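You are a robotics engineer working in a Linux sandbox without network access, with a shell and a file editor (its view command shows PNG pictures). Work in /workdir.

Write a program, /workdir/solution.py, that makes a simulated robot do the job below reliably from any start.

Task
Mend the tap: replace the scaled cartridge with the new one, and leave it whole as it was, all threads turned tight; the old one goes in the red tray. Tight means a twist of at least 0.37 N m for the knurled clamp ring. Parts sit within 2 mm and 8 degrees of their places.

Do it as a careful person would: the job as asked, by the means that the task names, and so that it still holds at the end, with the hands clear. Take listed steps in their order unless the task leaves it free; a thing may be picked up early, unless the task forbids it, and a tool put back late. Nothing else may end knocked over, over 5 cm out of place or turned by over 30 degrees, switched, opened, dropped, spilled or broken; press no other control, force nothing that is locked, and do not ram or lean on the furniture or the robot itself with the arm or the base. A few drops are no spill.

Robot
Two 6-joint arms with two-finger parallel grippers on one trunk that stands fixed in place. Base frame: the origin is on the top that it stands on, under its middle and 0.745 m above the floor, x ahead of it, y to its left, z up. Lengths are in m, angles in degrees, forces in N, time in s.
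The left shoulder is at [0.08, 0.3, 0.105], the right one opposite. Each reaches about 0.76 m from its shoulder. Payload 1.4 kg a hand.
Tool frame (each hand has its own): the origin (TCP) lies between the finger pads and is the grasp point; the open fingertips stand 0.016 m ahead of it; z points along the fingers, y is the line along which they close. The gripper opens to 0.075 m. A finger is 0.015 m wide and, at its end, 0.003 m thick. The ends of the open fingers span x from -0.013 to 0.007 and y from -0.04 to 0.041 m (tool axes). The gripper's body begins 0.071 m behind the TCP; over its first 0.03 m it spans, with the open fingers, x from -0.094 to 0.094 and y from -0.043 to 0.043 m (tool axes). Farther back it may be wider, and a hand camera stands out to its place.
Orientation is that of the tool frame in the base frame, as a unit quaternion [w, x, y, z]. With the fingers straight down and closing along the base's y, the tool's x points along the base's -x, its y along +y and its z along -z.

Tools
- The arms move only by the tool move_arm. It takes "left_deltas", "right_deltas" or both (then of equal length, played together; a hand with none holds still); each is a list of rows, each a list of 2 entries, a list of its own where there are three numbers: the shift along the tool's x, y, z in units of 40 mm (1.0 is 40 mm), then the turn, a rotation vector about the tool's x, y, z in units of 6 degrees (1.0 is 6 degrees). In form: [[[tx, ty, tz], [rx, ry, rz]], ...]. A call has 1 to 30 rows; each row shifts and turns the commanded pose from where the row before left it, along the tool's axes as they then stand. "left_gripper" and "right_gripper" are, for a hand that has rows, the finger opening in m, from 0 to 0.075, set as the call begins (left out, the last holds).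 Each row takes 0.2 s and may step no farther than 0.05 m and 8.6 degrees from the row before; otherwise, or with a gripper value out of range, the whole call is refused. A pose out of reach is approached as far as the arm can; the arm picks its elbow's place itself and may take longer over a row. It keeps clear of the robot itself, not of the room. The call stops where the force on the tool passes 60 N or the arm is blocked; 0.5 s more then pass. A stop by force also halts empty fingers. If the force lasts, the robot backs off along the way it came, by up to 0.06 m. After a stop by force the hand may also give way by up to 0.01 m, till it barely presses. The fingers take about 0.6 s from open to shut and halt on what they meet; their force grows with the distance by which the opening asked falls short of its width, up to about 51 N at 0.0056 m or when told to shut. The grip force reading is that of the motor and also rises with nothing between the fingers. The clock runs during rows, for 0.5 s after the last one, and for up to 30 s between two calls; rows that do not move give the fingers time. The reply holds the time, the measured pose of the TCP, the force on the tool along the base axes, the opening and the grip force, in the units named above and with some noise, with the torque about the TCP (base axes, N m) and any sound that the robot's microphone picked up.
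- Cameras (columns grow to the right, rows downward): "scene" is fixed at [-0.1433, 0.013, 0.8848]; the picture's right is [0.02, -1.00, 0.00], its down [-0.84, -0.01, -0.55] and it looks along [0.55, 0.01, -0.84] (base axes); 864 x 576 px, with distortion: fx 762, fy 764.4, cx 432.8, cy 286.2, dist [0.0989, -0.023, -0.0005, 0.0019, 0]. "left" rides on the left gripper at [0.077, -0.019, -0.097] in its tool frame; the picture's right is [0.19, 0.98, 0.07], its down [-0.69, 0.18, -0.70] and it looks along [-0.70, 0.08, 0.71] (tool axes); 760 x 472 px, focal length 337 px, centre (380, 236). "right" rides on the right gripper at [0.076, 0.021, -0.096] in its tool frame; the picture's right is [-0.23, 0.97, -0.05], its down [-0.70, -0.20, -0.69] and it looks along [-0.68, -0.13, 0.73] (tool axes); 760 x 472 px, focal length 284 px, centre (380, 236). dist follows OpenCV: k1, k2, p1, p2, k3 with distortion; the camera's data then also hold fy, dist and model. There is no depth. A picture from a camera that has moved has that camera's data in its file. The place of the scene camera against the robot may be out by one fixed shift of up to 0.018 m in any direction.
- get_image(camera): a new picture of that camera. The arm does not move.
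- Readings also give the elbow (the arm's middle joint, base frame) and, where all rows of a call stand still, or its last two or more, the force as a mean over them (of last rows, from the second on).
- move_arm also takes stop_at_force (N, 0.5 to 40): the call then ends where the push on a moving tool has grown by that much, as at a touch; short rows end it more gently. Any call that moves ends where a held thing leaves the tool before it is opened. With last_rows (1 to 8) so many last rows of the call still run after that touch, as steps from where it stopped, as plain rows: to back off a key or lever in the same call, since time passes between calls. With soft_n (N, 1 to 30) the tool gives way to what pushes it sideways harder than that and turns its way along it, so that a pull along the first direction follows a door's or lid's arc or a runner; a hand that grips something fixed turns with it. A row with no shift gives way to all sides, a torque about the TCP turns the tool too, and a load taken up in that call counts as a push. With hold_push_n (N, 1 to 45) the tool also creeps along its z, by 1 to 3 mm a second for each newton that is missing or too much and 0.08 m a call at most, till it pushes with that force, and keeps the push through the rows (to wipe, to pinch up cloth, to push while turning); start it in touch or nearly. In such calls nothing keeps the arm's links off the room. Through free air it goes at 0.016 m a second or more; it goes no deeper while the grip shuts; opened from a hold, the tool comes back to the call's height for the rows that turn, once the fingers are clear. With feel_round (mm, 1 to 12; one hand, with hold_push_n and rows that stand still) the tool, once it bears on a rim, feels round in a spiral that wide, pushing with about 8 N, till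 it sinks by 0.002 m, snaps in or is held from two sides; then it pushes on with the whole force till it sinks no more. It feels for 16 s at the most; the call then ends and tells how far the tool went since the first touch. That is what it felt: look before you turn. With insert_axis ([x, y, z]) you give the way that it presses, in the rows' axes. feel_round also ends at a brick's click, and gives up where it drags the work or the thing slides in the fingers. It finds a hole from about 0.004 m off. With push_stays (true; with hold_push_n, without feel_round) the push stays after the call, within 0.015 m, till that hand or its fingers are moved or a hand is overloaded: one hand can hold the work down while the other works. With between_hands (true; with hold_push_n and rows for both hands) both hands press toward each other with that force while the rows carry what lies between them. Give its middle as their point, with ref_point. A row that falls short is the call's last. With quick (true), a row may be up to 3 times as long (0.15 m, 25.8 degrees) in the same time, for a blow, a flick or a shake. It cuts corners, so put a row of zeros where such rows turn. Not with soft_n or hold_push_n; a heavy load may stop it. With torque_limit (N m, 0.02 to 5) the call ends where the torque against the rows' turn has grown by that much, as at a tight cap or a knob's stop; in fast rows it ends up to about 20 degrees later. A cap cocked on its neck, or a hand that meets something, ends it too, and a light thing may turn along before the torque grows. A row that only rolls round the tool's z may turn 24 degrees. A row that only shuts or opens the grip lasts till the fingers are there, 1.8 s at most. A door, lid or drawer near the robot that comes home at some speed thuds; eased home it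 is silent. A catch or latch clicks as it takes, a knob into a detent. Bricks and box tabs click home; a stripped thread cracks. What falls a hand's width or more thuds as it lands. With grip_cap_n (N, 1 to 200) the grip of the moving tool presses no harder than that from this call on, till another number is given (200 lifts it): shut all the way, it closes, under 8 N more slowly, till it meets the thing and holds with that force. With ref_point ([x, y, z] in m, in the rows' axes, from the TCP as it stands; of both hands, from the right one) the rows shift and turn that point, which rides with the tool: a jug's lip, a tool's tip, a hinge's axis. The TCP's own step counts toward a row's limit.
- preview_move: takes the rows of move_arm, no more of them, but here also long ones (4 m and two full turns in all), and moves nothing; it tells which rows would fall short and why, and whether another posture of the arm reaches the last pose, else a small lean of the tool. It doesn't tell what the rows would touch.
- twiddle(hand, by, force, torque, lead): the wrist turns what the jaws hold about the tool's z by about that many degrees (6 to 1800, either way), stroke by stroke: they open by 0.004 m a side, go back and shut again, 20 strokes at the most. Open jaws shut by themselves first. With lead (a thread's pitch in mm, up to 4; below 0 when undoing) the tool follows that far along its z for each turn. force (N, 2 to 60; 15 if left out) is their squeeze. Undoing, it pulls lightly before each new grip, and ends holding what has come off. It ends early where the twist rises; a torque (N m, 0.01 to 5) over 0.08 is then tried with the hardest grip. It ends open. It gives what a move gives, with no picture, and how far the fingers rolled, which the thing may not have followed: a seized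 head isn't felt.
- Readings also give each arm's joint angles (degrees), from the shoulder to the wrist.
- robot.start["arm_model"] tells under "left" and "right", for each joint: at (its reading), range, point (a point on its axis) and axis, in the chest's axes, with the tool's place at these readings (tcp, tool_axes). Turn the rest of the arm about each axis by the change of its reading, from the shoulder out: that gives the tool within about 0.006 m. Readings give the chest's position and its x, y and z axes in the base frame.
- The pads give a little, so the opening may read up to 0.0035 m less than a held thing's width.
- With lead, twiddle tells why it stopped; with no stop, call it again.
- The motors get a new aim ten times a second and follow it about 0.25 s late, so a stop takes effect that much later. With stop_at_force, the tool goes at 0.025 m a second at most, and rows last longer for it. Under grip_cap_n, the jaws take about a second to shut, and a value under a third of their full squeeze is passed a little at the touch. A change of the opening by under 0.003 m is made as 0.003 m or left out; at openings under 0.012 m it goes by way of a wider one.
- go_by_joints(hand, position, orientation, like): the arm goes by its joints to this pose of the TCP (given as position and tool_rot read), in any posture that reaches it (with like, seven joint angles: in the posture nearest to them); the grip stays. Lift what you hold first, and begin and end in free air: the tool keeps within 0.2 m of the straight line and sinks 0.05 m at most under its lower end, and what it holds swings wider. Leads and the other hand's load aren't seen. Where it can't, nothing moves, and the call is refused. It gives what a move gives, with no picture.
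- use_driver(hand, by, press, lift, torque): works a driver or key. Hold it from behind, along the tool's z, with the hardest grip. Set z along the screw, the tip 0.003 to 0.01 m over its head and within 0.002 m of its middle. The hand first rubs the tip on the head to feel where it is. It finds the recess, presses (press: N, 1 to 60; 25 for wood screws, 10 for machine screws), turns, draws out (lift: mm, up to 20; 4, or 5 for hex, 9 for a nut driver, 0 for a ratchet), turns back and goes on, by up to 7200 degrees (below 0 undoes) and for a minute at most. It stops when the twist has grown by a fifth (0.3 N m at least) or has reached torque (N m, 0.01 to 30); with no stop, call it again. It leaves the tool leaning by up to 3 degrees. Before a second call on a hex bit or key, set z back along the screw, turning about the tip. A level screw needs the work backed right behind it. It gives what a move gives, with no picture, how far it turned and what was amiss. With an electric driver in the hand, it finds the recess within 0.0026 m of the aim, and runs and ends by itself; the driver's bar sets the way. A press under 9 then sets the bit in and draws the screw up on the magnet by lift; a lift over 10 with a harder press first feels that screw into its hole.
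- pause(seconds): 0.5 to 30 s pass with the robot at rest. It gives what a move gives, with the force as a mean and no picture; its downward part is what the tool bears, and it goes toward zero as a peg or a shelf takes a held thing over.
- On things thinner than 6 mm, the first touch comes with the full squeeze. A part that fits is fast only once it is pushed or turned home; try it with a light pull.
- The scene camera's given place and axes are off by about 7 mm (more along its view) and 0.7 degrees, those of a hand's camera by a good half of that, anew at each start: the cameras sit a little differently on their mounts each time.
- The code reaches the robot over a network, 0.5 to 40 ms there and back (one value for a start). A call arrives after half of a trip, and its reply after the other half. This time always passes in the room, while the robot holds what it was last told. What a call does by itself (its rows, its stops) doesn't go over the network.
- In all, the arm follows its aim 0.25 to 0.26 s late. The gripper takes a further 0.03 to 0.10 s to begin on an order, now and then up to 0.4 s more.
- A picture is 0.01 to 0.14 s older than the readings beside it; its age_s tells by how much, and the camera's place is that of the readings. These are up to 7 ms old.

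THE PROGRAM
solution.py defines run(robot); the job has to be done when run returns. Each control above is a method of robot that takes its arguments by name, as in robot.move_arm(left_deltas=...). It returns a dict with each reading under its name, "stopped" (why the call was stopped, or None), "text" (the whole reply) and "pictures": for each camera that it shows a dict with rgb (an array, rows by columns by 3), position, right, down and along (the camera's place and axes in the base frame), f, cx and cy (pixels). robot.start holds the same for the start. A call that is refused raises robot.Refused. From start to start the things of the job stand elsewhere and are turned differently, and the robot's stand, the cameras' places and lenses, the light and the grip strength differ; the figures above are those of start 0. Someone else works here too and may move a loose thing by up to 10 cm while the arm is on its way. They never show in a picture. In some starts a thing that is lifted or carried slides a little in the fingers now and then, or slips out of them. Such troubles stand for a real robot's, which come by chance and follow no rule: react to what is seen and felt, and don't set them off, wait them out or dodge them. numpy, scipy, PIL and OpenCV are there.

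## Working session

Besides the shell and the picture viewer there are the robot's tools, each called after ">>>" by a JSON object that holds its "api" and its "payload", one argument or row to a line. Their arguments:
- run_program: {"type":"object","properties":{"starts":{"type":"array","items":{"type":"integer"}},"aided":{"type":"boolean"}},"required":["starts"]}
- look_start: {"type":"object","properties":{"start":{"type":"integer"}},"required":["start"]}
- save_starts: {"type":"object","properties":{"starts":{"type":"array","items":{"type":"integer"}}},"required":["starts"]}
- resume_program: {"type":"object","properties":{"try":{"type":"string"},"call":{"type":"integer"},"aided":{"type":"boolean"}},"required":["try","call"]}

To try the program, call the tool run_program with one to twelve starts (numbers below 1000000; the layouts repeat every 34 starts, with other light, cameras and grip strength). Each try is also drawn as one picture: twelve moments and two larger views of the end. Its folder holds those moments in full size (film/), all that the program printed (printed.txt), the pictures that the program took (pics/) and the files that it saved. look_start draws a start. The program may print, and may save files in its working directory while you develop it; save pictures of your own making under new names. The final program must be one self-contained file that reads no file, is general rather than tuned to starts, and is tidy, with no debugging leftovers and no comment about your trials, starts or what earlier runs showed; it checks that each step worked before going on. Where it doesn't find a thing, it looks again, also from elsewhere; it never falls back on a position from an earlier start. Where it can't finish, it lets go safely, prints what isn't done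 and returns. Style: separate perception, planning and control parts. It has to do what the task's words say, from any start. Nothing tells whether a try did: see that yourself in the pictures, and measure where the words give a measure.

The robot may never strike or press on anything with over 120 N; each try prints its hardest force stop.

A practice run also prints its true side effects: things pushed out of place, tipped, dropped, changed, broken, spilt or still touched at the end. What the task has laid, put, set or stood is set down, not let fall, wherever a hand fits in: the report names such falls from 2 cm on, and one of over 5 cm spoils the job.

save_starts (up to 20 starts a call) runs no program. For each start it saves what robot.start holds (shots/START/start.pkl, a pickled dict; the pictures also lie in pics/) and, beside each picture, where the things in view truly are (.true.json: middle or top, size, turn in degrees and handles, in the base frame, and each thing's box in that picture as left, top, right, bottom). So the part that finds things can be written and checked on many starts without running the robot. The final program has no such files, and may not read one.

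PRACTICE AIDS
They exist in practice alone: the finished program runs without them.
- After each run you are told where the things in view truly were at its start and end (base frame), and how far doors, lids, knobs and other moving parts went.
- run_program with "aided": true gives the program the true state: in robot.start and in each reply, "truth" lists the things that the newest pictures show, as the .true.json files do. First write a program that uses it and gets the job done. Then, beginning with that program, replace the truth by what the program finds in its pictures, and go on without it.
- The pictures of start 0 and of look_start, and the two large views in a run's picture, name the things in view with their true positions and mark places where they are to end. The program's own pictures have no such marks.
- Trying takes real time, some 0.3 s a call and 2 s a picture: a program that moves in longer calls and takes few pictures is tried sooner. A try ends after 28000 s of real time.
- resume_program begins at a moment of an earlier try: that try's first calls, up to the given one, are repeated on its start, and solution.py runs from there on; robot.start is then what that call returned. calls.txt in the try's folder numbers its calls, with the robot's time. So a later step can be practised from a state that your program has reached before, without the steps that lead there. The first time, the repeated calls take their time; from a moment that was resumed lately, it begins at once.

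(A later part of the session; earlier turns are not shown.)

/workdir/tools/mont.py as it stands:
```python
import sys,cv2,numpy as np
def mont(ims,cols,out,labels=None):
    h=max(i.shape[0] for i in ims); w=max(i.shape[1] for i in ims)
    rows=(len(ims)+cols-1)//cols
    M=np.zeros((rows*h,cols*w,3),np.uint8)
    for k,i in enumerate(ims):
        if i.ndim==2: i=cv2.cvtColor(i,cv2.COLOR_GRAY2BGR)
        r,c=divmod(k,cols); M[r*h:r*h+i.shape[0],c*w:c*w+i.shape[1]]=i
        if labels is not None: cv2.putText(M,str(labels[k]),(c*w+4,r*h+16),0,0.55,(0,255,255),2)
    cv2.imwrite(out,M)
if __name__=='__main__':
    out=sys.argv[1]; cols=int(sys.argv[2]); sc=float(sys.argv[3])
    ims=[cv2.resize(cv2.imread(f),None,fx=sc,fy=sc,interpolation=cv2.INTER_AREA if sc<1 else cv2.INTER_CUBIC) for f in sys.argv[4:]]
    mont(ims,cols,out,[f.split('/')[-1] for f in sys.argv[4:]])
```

```bash
cd /workdir && cat src/j_job.py; cat tools/ed.py tools/dev.py tools/t_plan.py
```

```text
# ======================================================================================
# The job
# ======================================================================================

class Missing(Trouble):
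    """A thing is not where it was believed to be."""

    def __init__(self, thing):
        super().__init__("the " + thing.name + " is not where it was")
        self.thing = thing


class Job:
    HOLD_FORCE, PULL_FORCE, TIGHT = 22.0, 36.0, 0.65

    def __init__(self, robot):
        self.robot, self.world = robot, World(robot.start)
        self.plan, self.tap = Planner(self.world), self.world.tap
        self.arms = self.left, self.right = [Arm(robot, self.world, hand) for hand in self.world.hands]
        self.helping = None

    # ---- looking ----

    def view(self, name):
        return View(self.world, name, self.robot.get_image(camera=name)["pictures"][name])

    def look(self, arm, *needed, also=()):
        """Takes a picture with a hand's camera and follows things in it; the needed ones must be there."""
        view = self.view(arm.side)
        for thing in needed:
            if view.follow(thing) is False:
                raise Missing(thing)
        for thing in filter(self.world.known, also):
            view.follow(thing)
        return view

    def spot(self, thing, views, near, radius):
        """Searches pictures for a thing, and tells whether it was found."""
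        for view in views:
            sureness, place = view.search(thing, near, radius)
            if sureness > 0.42:
                self.world.stand(thing, place, doubt((20, 20, 0.7), (0.2, 0.2, 6)))
                if view.follow(thing):
                    return True
                thing.lose()
        return False

    def seek(self, thing, near, radius):
        """Looks for a thing, from more and more places."""
        middle = np.array([0.32, 0.1, 0.0])
        outlooks = [(None, near)] + [(arm, point) for point in (near, middle + [0, 0.2, 0], middle - [0, 0.2, 0])
                                     for arm in self.arms]
        for arm, point in outlooks:
            if arm:
                self.clear_view()
                try:
                    self.travel(arm, self.plan.viewpoint(arm.hand, point * [1, 1, 0], 0.4, (12, 24), [thing]))
                except Trouble:
                    continue
            if self.spot(thing, map(self.view, ["scene"] + ([arm.side] if arm else [])), near, radius):
                return
        raise Trouble("the " + thing.name + " cannot be found")

    def survey(self):
        world = self.world
        for arm in self.arms:
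            View(world, arm.side, self.robot.start["pictures"][arm.side]).check_mount()
        first = View(world, "scene", self.robot.start["pictures"]["scene"])
        middle = np.array([0.32, 0.1, 0.0])
        for thing in (world.tap, world.red_tray, world.new):
            self.spot(thing, [first], middle, 1.0)
        self.clear_view()
        for thing in (world.tap, world.red_tray, world.new):
            if not world.known(thing):
                self.seek(thing, middle, 1.0)
        self.seek(world.grey_tray, world.new.position, 0.2)
        for arm in self.arms:
            self.travel(arm, self.plan.viewpoint(arm.hand, self.tap.position + UP * 0.07, 0.32, (12, 24, 36),
                                                 self.plan.on_tap()))
            view = self.view(arm.side)
            view.check_mount()
            if not view.follow(self.tap):
                raise Missing(self.tap)
            for thing in (world.new, world.grey_tray, world.red_tray):
                view.follow(thing)

    def find_key(self, part):
        """Finds which way the lug of a standing cartridge points, looking from as many sides as that takes."""
        headings, used = np.arange(0, 360, 4) * DEG, []
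        scores = np.zeros(len(headings))
        for _ in range(4):
            target = self.plan.viewpoint(self.world.left, part.position + UP * 0.035, 0.19, ignore=[part],
                                         directions=lambda a: sum((6 * np.exp(-2 * wrap(a - b) ** 2) for b in used), 0 * a))
            used.append(bearing(-target[:3, 0]))
            self.travel(self.left, target, OPEN)
            scores += self.look(self.left, part).key_scores(part, headings)
            best = headings[np.argmax(scores)]
            part.pose = part.pose @ turn(z=best - heading(part.place))
            part.loosen(doubt(0, (0, 0, 2)))
            if scores.max() - scores[np.abs(wrap(headings - best)) > 25 * DEG].max() > 12:
                return

    # ---- moving about ----

    def travel(self, arm, target, opening=None):
        arm.move(self.plan.route(arm.hand, target, opening), FAST, opening=opening)

    def stop_helping(self):
        if self.helping == "holding":
            self.helping = None
            self.right.relax()
            self.right.slide(raised(self.world.right.place, 0.015) @ shift(z=-0.05))
        self.helping = None

    def clear_view(self):
        self.stop_helping()
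        for arm in (self.right, self.left):
            if length(self.plan.rest(arm.hand)[:3, 3] - arm.hand.position) > 0.03:
                self.travel(arm, self.plan.rest(arm.hand))

    def hold_tap(self):
        """The right hand presses the tap's plate to the table, and stays so."""
        if self.helping == "holding":
            return
        arm = self.right
        spot = inverse(self.tap.place) @ self.plan.hold(arm.hand)
        self.travel(arm, raised(self.tap.place @ spot, 0.02) @ shift(z=-0.07), 0.0)
        self.look(arm, self.tap)
        arm.slide(raised(self.tap.place @ spot, 0.008) @ shift(z=-0.008))
        self.look(arm, self.tap)
        self.helping = "holding"
        if not arm.touch_down(self.tap.place @ spot, 13 * MM):
            raise Missing(self.tap)
        arm.bear([arm.hand.joints], up=-self.HOLD_FORCE)

    def watch_tap(self):
        """The right hand looks at the top of the tap, across the left camera's line of sight."""
        if self.helping != "watching":
            self.stop_helping()
            along = bearing(self.tap.position - self.world.left.chain.foot)
            self.travel(self.right, self.plan.viewpoint(self.world.right, self.tap.position + UP * 0.11, 0.28, (34, 42),
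                                                        self.plan.on_tap(), lambda a: 2 * np.cos(a - along) ** 2), OPEN)
            self.helping = "watching"

    # ---- handling a part ----

    def close_on(self, arm, part):
        """Shuts the fingers, which draw the part to their middle and square it up."""
        arm.fingers(0.0)
        if not arm.holds(part):
            arm.fingers(part.model.width + 0.02)
            raise Trouble("the fingers did not get hold of the " + part.name)
        held = part.within(arm.hand)
        direction = bearing(-inverse(held)[:3, 0])
        if len(part.model.directions) == 4:
            direction -= wrap(direction, np.pi / 2)
        middle = apply(held, UP * (part.model.tips + 8 * MM)) * [1, 0, 1]
        held = (pose(middle) @ inverse(leaning(direction, np.arctan2(-held[0, 2], -held[2, 2])))
                @ shift(z=-part.model.tips - 8 * MM))
        part.attach(arm.hand, held, doubt((0.8, 0.15, 0.8), (0.4, 1.2, 0.4), inverse(held)) + doubt(0, (0, 0, 1.5)))

    def grasp(self, arm, part, grip):
        guide = self.tap if part.seated else part
        self.travel(arm, lookout(part.place @ grip), OPEN)
        self.look(arm, guide)
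        arm.settle(lookout(part.place @ grip), 6 * MM)
        arm.slide(raised(part.place @ grip, 16 * MM), opening=part.model.width + 0.025)
        self.look(arm, guide)
        arm.slide(part.place @ grip)
        arm.settle(part.place @ grip, 1 * MM)
        self.close_on(arm, part)

    def set_down(self, arm, part, place, guide):
        """Stands a held part at a place, which is kept in its relation to a guiding thing."""
        world, spot = self.world, inverse(guide.place) @ place

        def target():
            there = guide.place @ spot
            return shift(*there[:2, 3], world.floor(there[:3, 3])) @ turn(z=heading(there)) @ inverse(part.pose)

        self.travel(arm, raised(target(), 45 * MM))
        self.look(arm, guide, also=[part])
        arm.slide(raised(target(), 7 * MM))
        if not arm.touch_down(target()):
            raise Trouble("nothing was felt under the " + part.name)
        there = shift(*part.position[:2], world.floor(part.position)) @ turn(z=heading(part.place))
        world.stand(part, there, doubt((1, 1, 0.5), (0.2, 0.2, 2)), inherited=(1, 1, 0, 0, 0, 1))
        arm.fingers(part.model.width + 0.02)
        arm.slide(raised(arm.hand.place, 22 * MM))
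        arm.slide(raised(arm.hand.place, 23 * MM, 25 * MM))
        self.look(arm, part)

    def park(self, arm, part):
        self.set_down(arm, part, self.plan.parking(arm.hand, part), self.world.grey_tray)

    def rise_of(self, part):
        return part.within(self.tap)[2, 3] - part.model.seat

    # ---- taking apart ----

    def pull_off(self, part):
        """Pulls straight up, a little harder whenever the part does not come."""
        arm, start, force, risen = self.left, self.world.left.place, 4.0, 0.0
        while risen < part.model.travel + 3 * MM:
            if force > self.PULL_FORCE:
                arm.relax()
                self.world.seat(part)
                arm.fingers(part.model.width + 0.02)
                raise Trouble("the " + part.name + " does not come off")
            arm.bear(arm.line(raised(start, risen)), up=force)
            before, risen = risen, arm.hand.position[2] - start[2, 3]
            force += 3.0 if risen < before + 3 * MM else 0.0
        arm.slide(raised(start, max(risen, part.model.lift + 15 * MM)))
        self.look(arm, self.tap, also=[part])

    def ring_grip(self, direction, lean, rise):
        return self.tap.place @ shift(z=RING.seat + rise) @ RING.grip(direction, lean)

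    def ring_arc(self, first, last, lean, rise, end_rise):
        shares = np.linspace(0, 1, 25)[1:]
        return self.left.through([self.ring_grip(first + s * (last - first), lean, rise + s * (end_rise - rise))
                                  for s in shares])

    def reach_ring(self, direction, lean, rise):
        self.travel(self.left, lookout(self.ring_grip(direction, lean, rise)), OPEN)
        self.look(self.left, self.tap)
        self.left.slide(self.ring_grip(direction, lean, rise + 10 * MM))

    def grip_ring(self, before, direction, lean, rise, force=200):
        """Swings the open hand round the ring and grips it anew."""
        arm = self.left
        arm.move(self.ring_arc(before, direction, lean, rise + 3 * MM, rise), FAST)
        self.look(arm, self.tap, also=[self.world.ring])
        arm.settle(self.ring_grip(direction, lean, rise), 0.9 * MM, 2)
        arm.fingers(0.0, force)
        if not arm.holds(self.world.ring):
            arm.fingers(OPEN)
            raise Trouble("the fingers did not get hold of the clamp ring")

    def unscrew_ring(self):
        arm, ring = self.left, self.world.ring
        lean, low, high = self.plan.stroke()
        direction, rise = (low + high) / 2, self.rise_of(ring)
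        self.reach_ring(direction, lean, rise)
        for _ in range(int(6 * 2 * np.pi / (high - low))):
            ring.attach(self.tap, shift(z=RING.seat + rise), doubt((0.2, 0.2, 1), 0.3))
            self.grip_ring(direction, low, lean, rise)
            after = min(rise + (high - low) * THREAD_LEAD, THREAD_LENGTH)
            arm.bear(self.ring_arc(low, high, lean, rise, after), pace=FAST)
            direction, rise, start = high, after, arm.hand.place
            if rise > 0.6 * THREAD_LENGTH:
                arm.bear([arm.hand.joints], up=4.0)
                if arm.hand.position[2] > start[2, 3] + 4 * MM:
                    held = inverse(RING.grip(high, lean))
                    ring.attach(arm.hand, held, doubt((0.8, 0.15, 1.2), (0.4, 1.2, 0.4), inverse(held)))
                    arm.move(self.ring_arc(high, (low + high) / 2, lean, rise + 12 * MM, RING.lift + 12 * MM), FAST)
                    self.look(arm, self.tap, also=[ring])
                    return
                arm.relax()
            arm.fingers(RING.width + 0.018)
        raise Trouble("the clamp ring does not come off")

    def take_off(self, part):
        if part.parent is self.tap:
            self.hold_tap()
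            if part is self.world.ring:
                self.unscrew_ring()
            else:
                self.grasp(self.left, part, self.plan.grip_to_remove(part))
                self.pull_off(part)
        if part.parent is self.world.left and part is not self.world.old:
            self.park(self.left, part)

    def discard(self, part):
        tray = self.world.red_tray
        self.stop_helping()
        self.travel(self.right, self.plan.rest(self.world.right), OPEN)
        place = cheapest(*self.plan.tray_spots(self.world.left, part, inverse(part.pose)), "reach the red tray")
        self.set_down(self.left, part, place, tray)
        if self.world.inside(tray, part.position) < 0.02:
            raise Trouble("the old cartridge is not in the red tray")

    # ---- putting together ----

    def fetch(self, part):
        """Picks a part up so that it can go on the tap, and tells how it is to be turned there."""
        for _ in range(3):
            if part.parent is not self.world.left:
                if part is self.world.new:
                    self.find_key(part)
                self.grasp(self.left, part, self.plan.grip_to_fit(part))
                self.left.slide(raised(self.world.left.place, 25 * MM))
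            angle = self.plan.fitting_turn(part)
            if angle is not None:
                return angle
            self.park(self.left, part)
        raise Trouble("the " + part.name + " cannot be held so that it fits")

    def look_from_both_sides(self, part):
        self.look(self.right, also=[self.tap, part])
        self.look(self.left, self.tap, also=[part])

    def line_up(self, part, angle):
        """Brings a held part over its seat, just short of where it begins to fit."""
        arm, model = self.left, part.model

        def target(rise):
            return self.tap.place @ shift(z=model.seat + rise) @ turn(z=angle) @ inverse(part.pose)

        self.travel(arm, target(model.lift + 14 * MM))
        self.look_from_both_sides(part)
        arm.settle(target(model.lift + 10 * MM), 4 * MM)
        for _ in range(4):
            arm.slide(target(model.travel + 3.5 * MM))
            arm.settle(target(model.travel + 3.5 * MM), 0.35 * MM)
            self.look_from_both_sides(part)
            if length(part.within(self.tap)[:2, 3]) < 1.0 * MM:
                break
        arm.settle(target(model.travel + 2.5 * MM), 0.3 * MM)

    def push_home(self, part, hardest):
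        """Pushes straight down, harder whenever the part does not go on."""
        arm, start, first = self.left, self.world.left.place, self.rise_of(part)
        arm.bear(arm.line(raised(start, -8 * MM)), pace=SLOW)
        force = 3.0
        while force <= hardest:
            before = self.rise_of(part)
            arm.bear(arm.line(raised(start, max(before - 6 * MM, 0) - first)), up=-force, pace=(0.008, 3 * DEG))
            force += 4.0 if self.rise_of(part) > before - 3 * MM else 0.0
        arm.relax()

    def let_go_on_tap(self, part):
        there = part.within(self.tap)
        part.attach(self.tap, there, doubt((0.7, 0.7, 2), 1.5))
        self.left.fingers(part.model.width + 0.02)
        self.left.slide(raised(self.world.left.place, 22 * MM))
        self.left.slide(raised(self.world.left.place, 15 * MM, 25 * MM), opening=OPEN)
        self.look_from_both_sides(part)

    def confirm_seated(self, part):
        there = part.within(self.tap)
        if (abs(self.rise_of(part)) > 1.3 * MM or length(there[:2, 3]) > 1.5 * MM or tilt(there) > 4 * DEG
                or (part.model.period and abs(heading(there)) > 6 * DEG)):
            raise Trouble("the " + part.name + " does not sit in its place")
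        self.world.seat(part)

    def screw_on_ring(self):
        arm, ring = self.left, self.world.ring
        self.hold_tap()
        lean, low, high = self.plan.stroke()
        direction, rise = (low + high) / 2, min(self.rise_of(ring), THREAD_LENGTH)
        self.reach_ring(direction, lean, rise)
        for _ in range(int(5 * 2 * np.pi / (high - low))):
            ring.attach(self.tap, shift(z=RING.seat + rise), doubt((0.2, 0.2, 1), 0.3))
            self.grip_ring(direction, high, lean, rise, 9)
            after = max(rise - (high - low) * THREAD_LEAD, 0)
            arm.bear([arm.hand.joints], up=-2.0)
            arm.bear(self.ring_arc(high, low, lean, rise, after), up=-2.0, pace=FAST)
            direction, rise, snug = low, after, arm.effort()[5] < -0.25
            arm.relax()
            arm.fingers(RING.width + 0.018)
            if snug:
                break
        middle = (low + high) / 2
        self.grip_ring(direction, middle + 20 * DEG, lean, 0)
        for twist in np.minimum(np.arange(2, 14) * 0.2, self.TIGHT):
            before = bearing(-arm.hand.within(self.tap)[:3, 0])
            arm.bear(arm.line(self.ring_grip(before, lean, 0)), twist=-twist)
            if twist == self.TIGHT and abs(wrap(bearing(-arm.hand.within(self.tap)[:3, 0]) - before)) < 0.3 * DEG:
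                break
        arm.relax()
        self.let_go_on_tap(ring)

    def put_on(self, part, hardest):
        angle = self.fetch(part)
        self.watch_tap()
        self.line_up(part, angle)
        self.push_home(part, hardest)
        self.let_go_on_tap(part)
        if part is self.world.ring:
            self.screw_on_ring()
        self.confirm_seated(part)

    # ---- the whole job ----

    def steps(self):
        world = self.world
        return [("find the tap, the trays and the new cartridge", self.survey),
                ("take off the lever", self.take_off, world.lever),
                ("take off the dome", self.take_off, world.dome),
                ("unscrew the clamp ring", self.take_off, world.ring),
                ("pull out the old cartridge", self.take_off, world.old),
                ("put the old cartridge in the red tray", self.discard, world.old),
                ("fit the new cartridge", self.put_on, world.new, 32),
                ("screw the clamp ring tight", self.put_on, world.ring, 4),
                ("put on the dome", self.put_on, world.dome, 16),
                ("put on the lever", self.put_on, world.lever, 36)]

    def attempt(self, action, *arguments):
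        action(*arguments)

    def withdraw(self):
        self.clear_view()


def run(robot):
    job = Job(robot)
    steps = job.steps()
    try:
        while steps:
            job.attempt(*steps[0][1:])
            steps.pop(0)
        print("The tap is mended.")
    except (Trouble, robot.Refused) as trouble:
        print("Stopped:", trouble)
        print("Not done:", "; ".join(step[0] for step in steps))
    job.withdraw()
def ed(f,*pairs):
    p='/workdir/'+(f if '/' in f else __import__('glob').glob('src/'+f+'_*.py',root_dir='/workdir')[0]); s=open(p).read()
    for a,b in zip(pairs[::2],pairs[1::2]):
        if s.count(a)!=1: print('EDIT FAILED',f,s.count(a),repr(a[:90])); continue
        s=s.replace(a,b)
    open(p,'w').write(s)
def method(f,name,new):
    """replace (or delete) a def by name"""
    import re,glob
    p=glob.glob('/workdir/src/'+f+'_*.py')[0]; s=open(p).read()
    m=list(re.finditer(r'^( *)def '+name+r'\(',s,re.M))
    if len(m)!=1: print('METHOD FAILED',name,len(m)); return
    m=m[0]; n=len(m.group(1)); e=re.search(r'\n\n+(?= {0,%d}\S)'%n,s[m.start():])
    end=m.start()+e.start()+1 if e else len(s)
    new=new.strip('\n')
    open(p,'w').write(s[:m.start()]+new+'\n'+s[end:] if new else s[:m.start()].rstrip('\n')+'\n'+s[end:])
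import sys,pickle,glob,json,os,time
sys.path.insert(0,'/workdir/tools')
for _f in sorted(glob.glob('/workdir/src/[a-y]_*.py')): exec(compile(open(_f).read(),_f,'exec'))
from mont import mont
np.set_printoptions(precision=2,suppress=True,linewidth=170)
def overlay(pic,solids,sc=3,pad=25,roi=None,flip=True,size=None):
    o=Outline(pic,solids)
    if roi is None:
        px=o.pixels if len(o.pixels) else np.array([[0,0],[pic.width,pic.height]])
        x0,y0=np.maximum(px.min(0)-pad,0).astype(int); x1,y1=np.minimum(px.max(0)+pad,[pic.width,pic.height]).astype(int)
    else: x0,y0,x1,y1=roi
    if size: sc=size/max(x1-x0,y1-y0)
    im=cv2.resize(pic.rgb[y0:y1,x0:x1,::-1].astype(np.uint8),None,fx=sc,fy=sc,interpolation=cv2.INTER_CUBIC)
    for p,r in zip(o.pixels,o.rim):
        q=((p-[x0,y0]+0.5)*sc-0.5)*16
        cv2.circle(im,(int(q[0]),int(q[1])),14,(0,255,0) if r else (255,0,255),-1,cv2.LINE_AA,4)
    return np.ascontiguousarray(im[::-1,::-1]) if flip else im
def q2T(p,q): return pose(p,Rotation.from_quat([q[1],q[2],q[3],q[0]]).as_matrix())
def loadlog(run):
    """list of dicts: cam, pic, reading(last)"""
    L=pickle.load(open(sorted(glob.glob(f'/workdir/runs/{run}/log.pkl')+glob.glob(f'/workdir/runs/{run}_*/log.pkl'))[0],'rb')); out=[]; last=None
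    for tag,r in L:
        if 'left_position' in r: last=r
        for c,p in r.get('pictures',{}).items():
            out.append(dict(tag=tag,cam=c,pic=Picture(p),read=last,truth=r.get('truth'),
                tool=q2T(last[c+'_position'],last[c+'_tool_rot']) if c!='scene' else None))
    return out,L
def mm(T):
    s=as_six(T); return np.r_[s[:3]*1000,s[3:]/DEG]
def bundle(items,g0,gs,rounds=((10,6),(6,3),(3,2),(2,),(2,)),verbose=True,minsup=0.0):
    """items: list of (scene(g,l), local spread). g0 dict name->value, gs dict/number sigma (same units)."""
    names=list(g0); g=np.array([g0[n] for n in names],float); gi=g.copy()
    sg=np.array([gs.get(n,gs.get('*')) if isinstance(gs,dict) else gs for n in names],float)
    loc=[None]*len(items); D=lambda v:dict(zip(names,v))
    for reaches in rounds:
        H=np.diag(1/sg**2); b=-(g-gi)/sg**2; sups=[]
        for i,(sc,sp) in enumerate(items):
            f=Fit(lambda l:sc(D(g),l),np.diag(np.square(sp)),reaches,loc[i]); loc[i]=f.numbers; sups.append(f.support)
            if f.support<minsup: continue
            outs=[Outline(p,s) for p,s in sc(D(g),f.numbers)]; J=[]
            n=len(f.numbers)
            for k in range(n+len(g)):
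                d=np.zeros(n+len(g)); d[k]=1e-5 if k<n else 0.01
                v=sc(D(g+d[n:]),f.numbers+d[:n])
                J.append(np.concatenate([o.offsets(x[1]) for o,x in zip(outs,v)])/d[k])
            J=np.array(J).T; J[np.abs(J)>1e5]=0
            r=reaches[-1]
            for o in outs: o.search(r)
            found,score,w=(np.concatenate([getattr(o,a) for o in outs]) for a in ('found','score','weight'))
            s=max(0.45*r,0.6); m=score*np.exp(-0.5*(found/s)**2); sh=m/(m.sum(1,keepdims=True)+0.2); t=w/(5*(0.7*s)**2)
            A=J.T@(J*(t*sh.sum(1))[:,None]); c=J.T@(t*(sh*found).sum(1))
            A[:n,:n]+=f.prior; c[:n]-=f.prior@f.numbers
            K=np.linalg.solve(A[:n,:n],A[:n,n:]).T
            H+=A[n:,n:]-K@A[:n,n:]; b+=c[n:]-K@c[:n]
        g=g+np.linalg.solve(H,b); sd=np.sqrt(np.diag(np.linalg.inv(H)))
    if verbose: print(' '.join(f'{n}={v:.2f}({s:.2f})' for n,v,s in zip(names,g,sd))); print('support',np.array(sups))
    return D(g),loc
def views(run):
    L=pickle.load(open(glob.glob(f'/workdir/runs/{run}*/log.pkl')[0],'rb')); V=[];last=None
    for t,r in L:
        if 'left_position' in r: last=r
        if 'cam_from_tap' in r:
            c,p=list(r['pictures'].items())[0]
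            V.append(dict(tag=t,cam=c,pic=Picture(p),T=r['cam_from_tap'],mount=r['mount'],w=last[c+'_gripper_width'],truth=r.get('truth')))
    return V
def frozen(f,g0):
    """same edge counts whatever g is"""
    ref=f(g0)
    def h(g):
        out=[]
        for s,r in zip(f(g),ref):
            if s is r: out.append(s)
            elif isinstance(s,Lathe): s.counts=r.counts; out.append(s)
            else: out.append(Loft(s.sections/MM,s.frame,s.colour,s.weight,r.counts))
        return out
    return h
def item(v,f,g0,sp=(1.5,0.5),T=None):
    hs=[(s,v['mount']) for s in hand_solids(v['w'])]; f=frozen(f,g0); T=v['T'] if T is None else T
    return (lambda g,l:[(v['pic'],[(s,T@nudge(l)) for s in f(g)]+hs)],[sp[0]*MM]*3+[sp[1]*DEG]*3)

def truth(s):
    T={}
    for c in ('scene','left','right'):
        for t in json.load(open(f'/workdir/shots/{s}/pics/000_{c}.true.json'))['things']:
            if 'centre' in t: T[t['name']]=t
    return T
OFFS={'spare basin mixer':32,'new cartridge':1.7,'scaled cartridge':1.7,'mixer lever':33.4}
def true_pose(t): return shift(*t['centre'][:2],t['foot_top_z'][0])@turn(z=t['yaw']*DEG)@shift(y=OFFS.get(t['name'],0)*MM)
def start(s): return pickle.load(open(f'/workdir/shots/{s}/start.pkl','rb'))
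exec(open('/workdir/tools/dev.py').read())
def put(h,T,w=None):
    h.joints=h.readings_for(T)[0][0]; h.correct(np.zeros(12))
    if w is not None: h.opening=w
def desc(h,T):
    return '%d/%d'%(wrap(bearing(-T[:3,0])-bearing(T[:3,3]-h.chain.foot))/DEG,round(np.arcsin(-T[2,0])/DEG))
for s in eval(sys.argv[1]):
    W=World(start(s)); T=truth(s); P=Planner(W); o=[]; t0=time.time(); L,R=W.hands
    if 'new cartridge' not in T: continue
    W.table.pose=shift(z=T['spare basin mixer']['foot_top_z'][0])
    for th,n in ((W.tap,'spare basin mixer'),(W.grey_tray,'grey spares tray'),(W.red_tray,'red tray'),(W.new,'new cartridge')): W.stand(th,true_pose(T[n]),doubt(1,1))
    worst=[]
    def go(h,X,w=None):
        way=P.route(h,X,w); c=P.clearance(h,way,w,travelling=True); worst.append(int(c.min()*1000)); put(h,X,w)
    try:
        go(L,P.rest(L)); go(R,P.rest(R))
        for h in (L,R): go(h,P.viewpoint(h,W.tap.position+UP*0.07,0.32,(12,24,36),P.on_tap()))
        H=P.hold(R); go(R,raised(H,0.02)@shift(z=-0.07),0); put(R,H,0); o.append('hold %d/%d/%d'%(wrap(bearing(H[:3,2])-bearing(W.tap.position-R.chain.foot))/DEG,180-tilt(H)/DEG,R.joints[5]/DEG))
        for p in (W.lever,W.dome,W.ring,W.old):
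            if p is W.ring:
                lean,a,b=P.stroke(); ah=bearing(-apply(inverse(W.tap.place),L.chain.foot)); o.append('stroke %d:%d..%d'%(round(lean/DEG),round((a-ah)/DEG),round((b-ah)/DEG))); g=RING.grip((a+b)/2,lean)
            else: g=P.grip_to_remove(p)
            G=p.place@g; go(L,lookout(G),OPEN); put(L,raised(G,p.model.lift+0.015),p.model.width); p.attach(L,inverse(g),doubt(1,1)); o.append(p.name[:3]+' '+desc(L,G))
            if L.chain.margin(L.joints)<DEG: o.append('LIFT!')
            if p is W.old:
                put(R,raised(H,0.015)@shift(z=-0.05)); go(R,P.rest(R),OPEN); pl,c=P.tray_spots(L,p,g); X=cheapest(pl,c,'tray'); o.append('c%.1f off%d'%(c.min(),length(X[:2,3]-W.red_tray.position[:2])*1000))
            else: X=P.parking(L,p)
            go(L,raised(X@g,0.045)); W.stand(p,X,doubt(1,1)); put(L,lookout(X@g)); o.append('>r%d %s'%(length((X[:3,3]-L.chain.foot)[:2])*100,desc(L,X@g)))
        go(L,P.viewpoint(L,W.new.position+UP*0.035,0.19,ignore=[W.new]),OPEN)
        for p in (W.new,W.ring,W.dome,W.lever):
            g=P.grip_to_fit(p); G=p.place@g; go(L,lookout(G),OPEN); put(L,raised(G,0.025),p.model.width); p.attach(L,inverse(g),doubt(1,1)); a=P.fitting_turn(p)
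            if p is W.new:
                o.append('new r%d '%(length((G[:3,3]-L.chain.foot)[:2])*100)+desc(L,G))
                if a is None:
                    X=P.parking(L,p); W.stand(p,X,doubt(1,1)); g=P.grip_to_fit(p); p.attach(L,inverse(g),doubt(1,1)); a=P.fitting_turn(p); o.append('REGRIP')
                al=bearing(W.tap.position-L.chain.foot); go(R,P.viewpoint(R,W.tap.position+UP*0.11,0.28,(34,42),P.on_tap(),lambda a:2*np.cos(a-al)**2))
            X=W.tap.place@shift(z=p.model.seat+p.model.lift+0.014)@turn(z=a)@g; go(L,X); o.append('>'+desc(L,X)); W.seat(p)
    except Trouble as e: o.append('TROUBLE '+str(e))
    print(s,*o,'minclr',min(worst),np.argmin(worst),'%.0fs'%(time.time()-t0),flush=True)
```

View /workdir/start0/pics/000_scene.png

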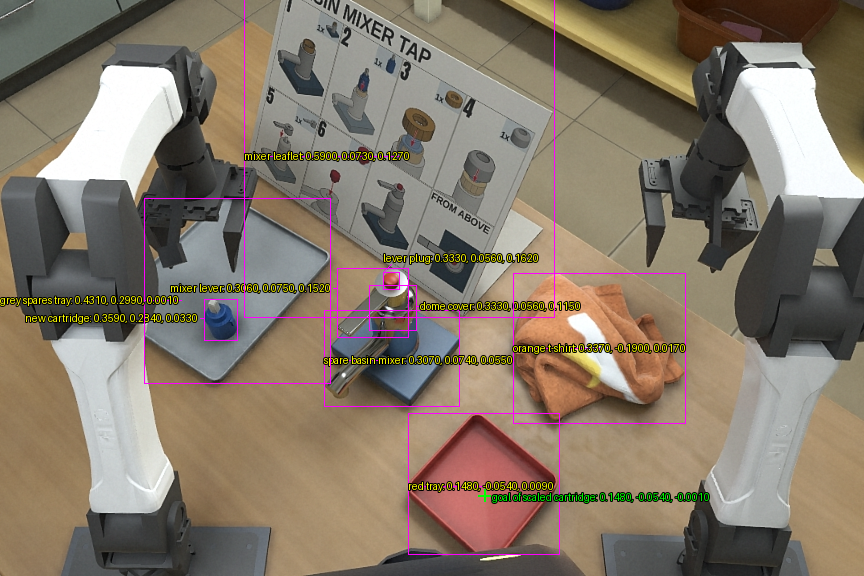

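```bash
cd /workdir && ls runs | tail -8; ls runs/016* | head -30; head -5 runs/016*0/calls.txt 2>/dev/null | cut -c1-200; cat shots/0/pics/000_scene.true.json | head -60; cat tools/mont.py; df -h /workdir | tail -1
```

```text
012_start0
013_start0
014_start0
015_start0
016_start0
016_start13
016_start3
016_start7
runs/016_start0:
calls.txt
film
film.png
id.pkl
log.pkl
pics
printed.txt
say.txt
solution.py
state.txt

runs/016_start13:
calls.txt
film
film.png
id.pkl
log.pkl
pics
printed.txt
say.txt
solution.py
state.txt

runs/016_start3:
calls.txt
film
film.png
id.pkl
log.pkl
1 1.0 s move_arm
2 1.9 s move_arm
3 2.7 s move_arm
4 3.4 s move_arm
5 4.2 s move_arm
{"time_s": 0.0, "things": [{"name": "spare basin mixer", "centre": [0.307, 0.074, 0.055], "size": [0.13, 0.174, 0.12], "yaw": -125.0, "tilt": 0, "foot_top_z": [-0.005, 0.115], "box": [324, 310, 459, 406]}, {"name": "new cartridge", "centre": [0.359, 0.284, 0.033], "size": [0.035, 0.038, 0.068], "yaw": -17.0, "tilt": 0, "foot_top_z": [-0.001, 0.067], "box": [204, 299, 237, 340]}, {"name": "dome cover", "centre": [0.333, 0.056, 0.115], "size": [0.056, 0.056, 0.033], "yaw": -125.0, "tilt": 0, "foot_top_z": [0.099, 0.132], "box": [369, 285, 416, 330]}, {"name": "mixer lever", "centre": [0.306, 0.075, 0.152], "size": [0.038, 0.105, 0.034], "yaw": -125.0, "tilt": 0, "foot_top_z": [0.135, 0.169], "box": [337, 268, 408, 337]}, {"name": "lever plug", "centre": [0.333, 0.056, 0.162], "size": [0.018, 0.018, 0.017], "yaw": -125.0, "tilt": 0, "foot_top_z": [0.153, 0.17], "box": [383, 272, 399, 289]}, {"name": "red tray", "top": [0.148, -0.054, -0.001], "size": [0.12, 0.12], "yaw": -131.0}, {"name": "grey spares tray", "centre": [0.431, 0.299, 0.001], "size": [0.2, 0.24, 0.012], "yaw": -123.0, "tilt": 0, "foot_top_z": [-0.005, 0.007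], "box": [144, 198, 330, 383]}, {"name": "orange t-shirt", "centre": [0.337, -0.19, 0.017], "corners": [[0.236, -0.145, 0.005], [0.303, -0.314, 0.0], [0.432, -0.248, 0.01], [0.396, -0.115, 0.011]], "top_z": 0.06, "own_corners": [[0.39, -0.205, -0.002], [0.33, -0.192, -0.004], [0.352, -0.121, -0.004], [0.296, -0.306, -0.004]], "lies_open": 0.22, "neck": [0.279, -0.187, -0.003], "box": [513, 273, 685, 423]}, {"name": "mixer leaflet", "centre": [0.59, 0.073, 0.127], "size": [0.42, 0.193, 0.265], "yaw": -128.0, "tilt": 0, "foot_top_z": [-0.005, 0.26], "box": [244, -9, 554, 317]}, {"name": "red tray", "centre": [0.148, -0.054, 0.009], "size": [0.13, 0.13, 0.028], "yaw": -131.0, "tilt": 0, "foot_top_z": [-0.005, 0.023], "box": [408, 413, 559, 554]}]}import sys,cv2,numpy as np
def mont(ims,cols,out,labels=None):
    h=max(i.shape[0] for i in ims); w=max(i.shape[1] for i in ims)
    rows=(len(ims)+cols-1)//cols
    M=np.zeros((rows*h,cols*w,3),np.uint8)
    for k,i in enumerate(ims):
        if i.ndim==2: i=cv2.cvtColor(i,cv2.COLOR_GRAY2BGR)
        r,c=divmod(k,cols); M[r*h:r*h+i.shape[0],c*w:c*w+i.shape[1]]=i
        if labels is not None: cv2.putText(M,str(labels[k]),(c*w+4,r*h+16),0,0.55,(0,255,255),2)
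    cv2.imwrite(out,M)
if __name__=='__main__':
    out=sys.argv[1]; cols=int(sys.argv[2]); sc=float(sys.argv[3])
    ims=[cv2.resize(cv2.imread(f),None,fx=sc,fy=sc,interpolation=cv2.INTER_AREA if sc<1 else cv2.INTER_CUBIC) for f in sys.argv[4:]]
    mont(ims,cols,out,[f.split('/')[-1] for f in sys.argv[4:]])
/dev/vda        252G  2.2G   79G   3% /
```

```bash
cd /workdir && grep -c . runs/016_start0/calls.txt; grep -n "get_image" runs/016_start0/calls.txt | head -3; grep -c preview runs/016_start0/calls.txt; ls runs/016_start0/pics | head -12; cat runs/016_start0/pics/$(ls runs/016_start0/pics | grep json | tail -1) | cut -c1-600; echo; python3 - <<'E'
import pickle
L=pickle.load(open('runs/016_start0/log.pkl','rb'))
for t,r in L[:1]+L[-3:]:
    print(t,[k for k in r]); print(r.get('text','')[:700])
E
```

```text
198
160:160 42.5 s get_image
164:164 47.5 s get_image
166:166 51.2 s get_image
110
000_left.json
000_left.png
000_right.json
000_right.png
000_scene.json
000_scene.png
168_left.json
168_left.png
172_right.json
172_right.png
175_right.json
175_right.png
{"position": [-0.1433, 0.013, 0.8848], "right": [0.0176, -0.9998, 0.0], "down": [-0.8372, -0.0148, -0.5466], "along": [0.5465, 0.0096, -0.8374], "f": 762.0, "cx": 432.8, "cy": 286.2, "fy": 764.4, "dist": [0.0989, -0.023, -0.0005, 0.0019, 0], "model": "radial", "age_s": 0.044}

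start ['stopped', 'text', 'clock', 'left_position', 'left_tool_rot', 'left_wrist_force', 'left_wrist_torque', 'left_gripper_width', 'left_finger_force', 'left_joint angles', 'left_elbow', 'right_position', 'right_tool_rot', 'right_wrist_force', 'right_wrist_torque', 'right_gripper_width', 'right_finger_force', 'right_joint angles', 'right_elbow', 'chest position', 'chest axes', 'truth', 'pictures', 'arm_model']
clock: 0.0
left_position: [0.3974, 0.2964, 0.1052]
left_tool_rot: [-0.006, 0.0, 1.0, -0.002]
left_wrist_force: [0.5, -0.2, 0.3]
left_wrist_torque: [0.0, -0.02, 0.02]
left_gripper_width: 0.075
left_finger_force: 0.0
left_joint angles: [0.4, 25.1, 0.0, 78.4, 77.2, 89.7, 0.4]
left_elbow: [0.192, 0.299, 0.344]
right_position: [0.3973, -0.298, 0.1213]
right_tool_rot: [-0.012, -0.003, 1.0, -0.004]
right_wrist_force: [0.0, -0.4, 0.2]
right_wrist_torque: [0.02, 0.01, -0.03]
right_gripper_width: 0.075
right_finger_force: 0.0
right_joint angles: [0.6, 26.0, 0.0, 73.6, 81.8, 90.5, 0.3]
right_elbow: [0.196, -0.2989, 0.342]
chest position: [0.0001, 0.0, 0.1049]
chest axes: [[1.0, 0.0, 0.0], [0.0, 1.0, 0.
move ['stopped', 'text', 'clock', 'left_position', 'left_tool_rot', 'left_wrist_force', 'left_wrist_torque', 'left_gripper_width', 'left_finger_force', 'left_joint angles', 'left_elbow', 'right_position', 'right_tool_rot', 'right_wrist_force', 'right_wrist_torque', 'right_gripper_width', 'right_finger_force', 'right_joint angles', 'right_elbow', "left joints allow a turn about the tool's z of", 'chest position', 'chest axes', 'truth', 'pictures']
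clock: 77.2
left_position: [0.3238, 0.0457, 0.2162]
left_tool_rot: [0.208, 0.328, 0.916, -0.098]
left_wrist_force: [-1.4, 1.1, -3.8]
left_wrist_torque: [-0.04, -0.08, 0.04]
left_gripper_width: 0.037
left_finger_force: 51.4
left_joint angles: [43.1, 8.8, 0.0, 75.3, 69.2, 89.2, 3.9]
left_elbow: [0.1041, 0.259, 0.3659]
right_position: [0.2913, 0.0268, 0.0314]
right_tool_rot: [0.179, 0.258, 0.843, 0.437]
right_wrist_force: [-0.6, -1.5, 12.2]
right_wrist_torque: [0.1, 0.07, -0.04]
right_gripper_width: 0.0
right_finger_force: 38.8
right_joint angles: [47.3, 6.0, 0.0, 150.0, -32.3, 87.2, 82.9]
right_elbow: [0.0918, -0.265, 0.3681]
left joints allow a turn about the tool's z of: [120.0, -120.0]
ches
pic ['stopped', 'text', 'taken', 'truth', 'pictures', 'cam_from_tap', 'mount']
taken
scene ['stopped', 'text', 'taken', 'truth', 'pictures']
taken
```

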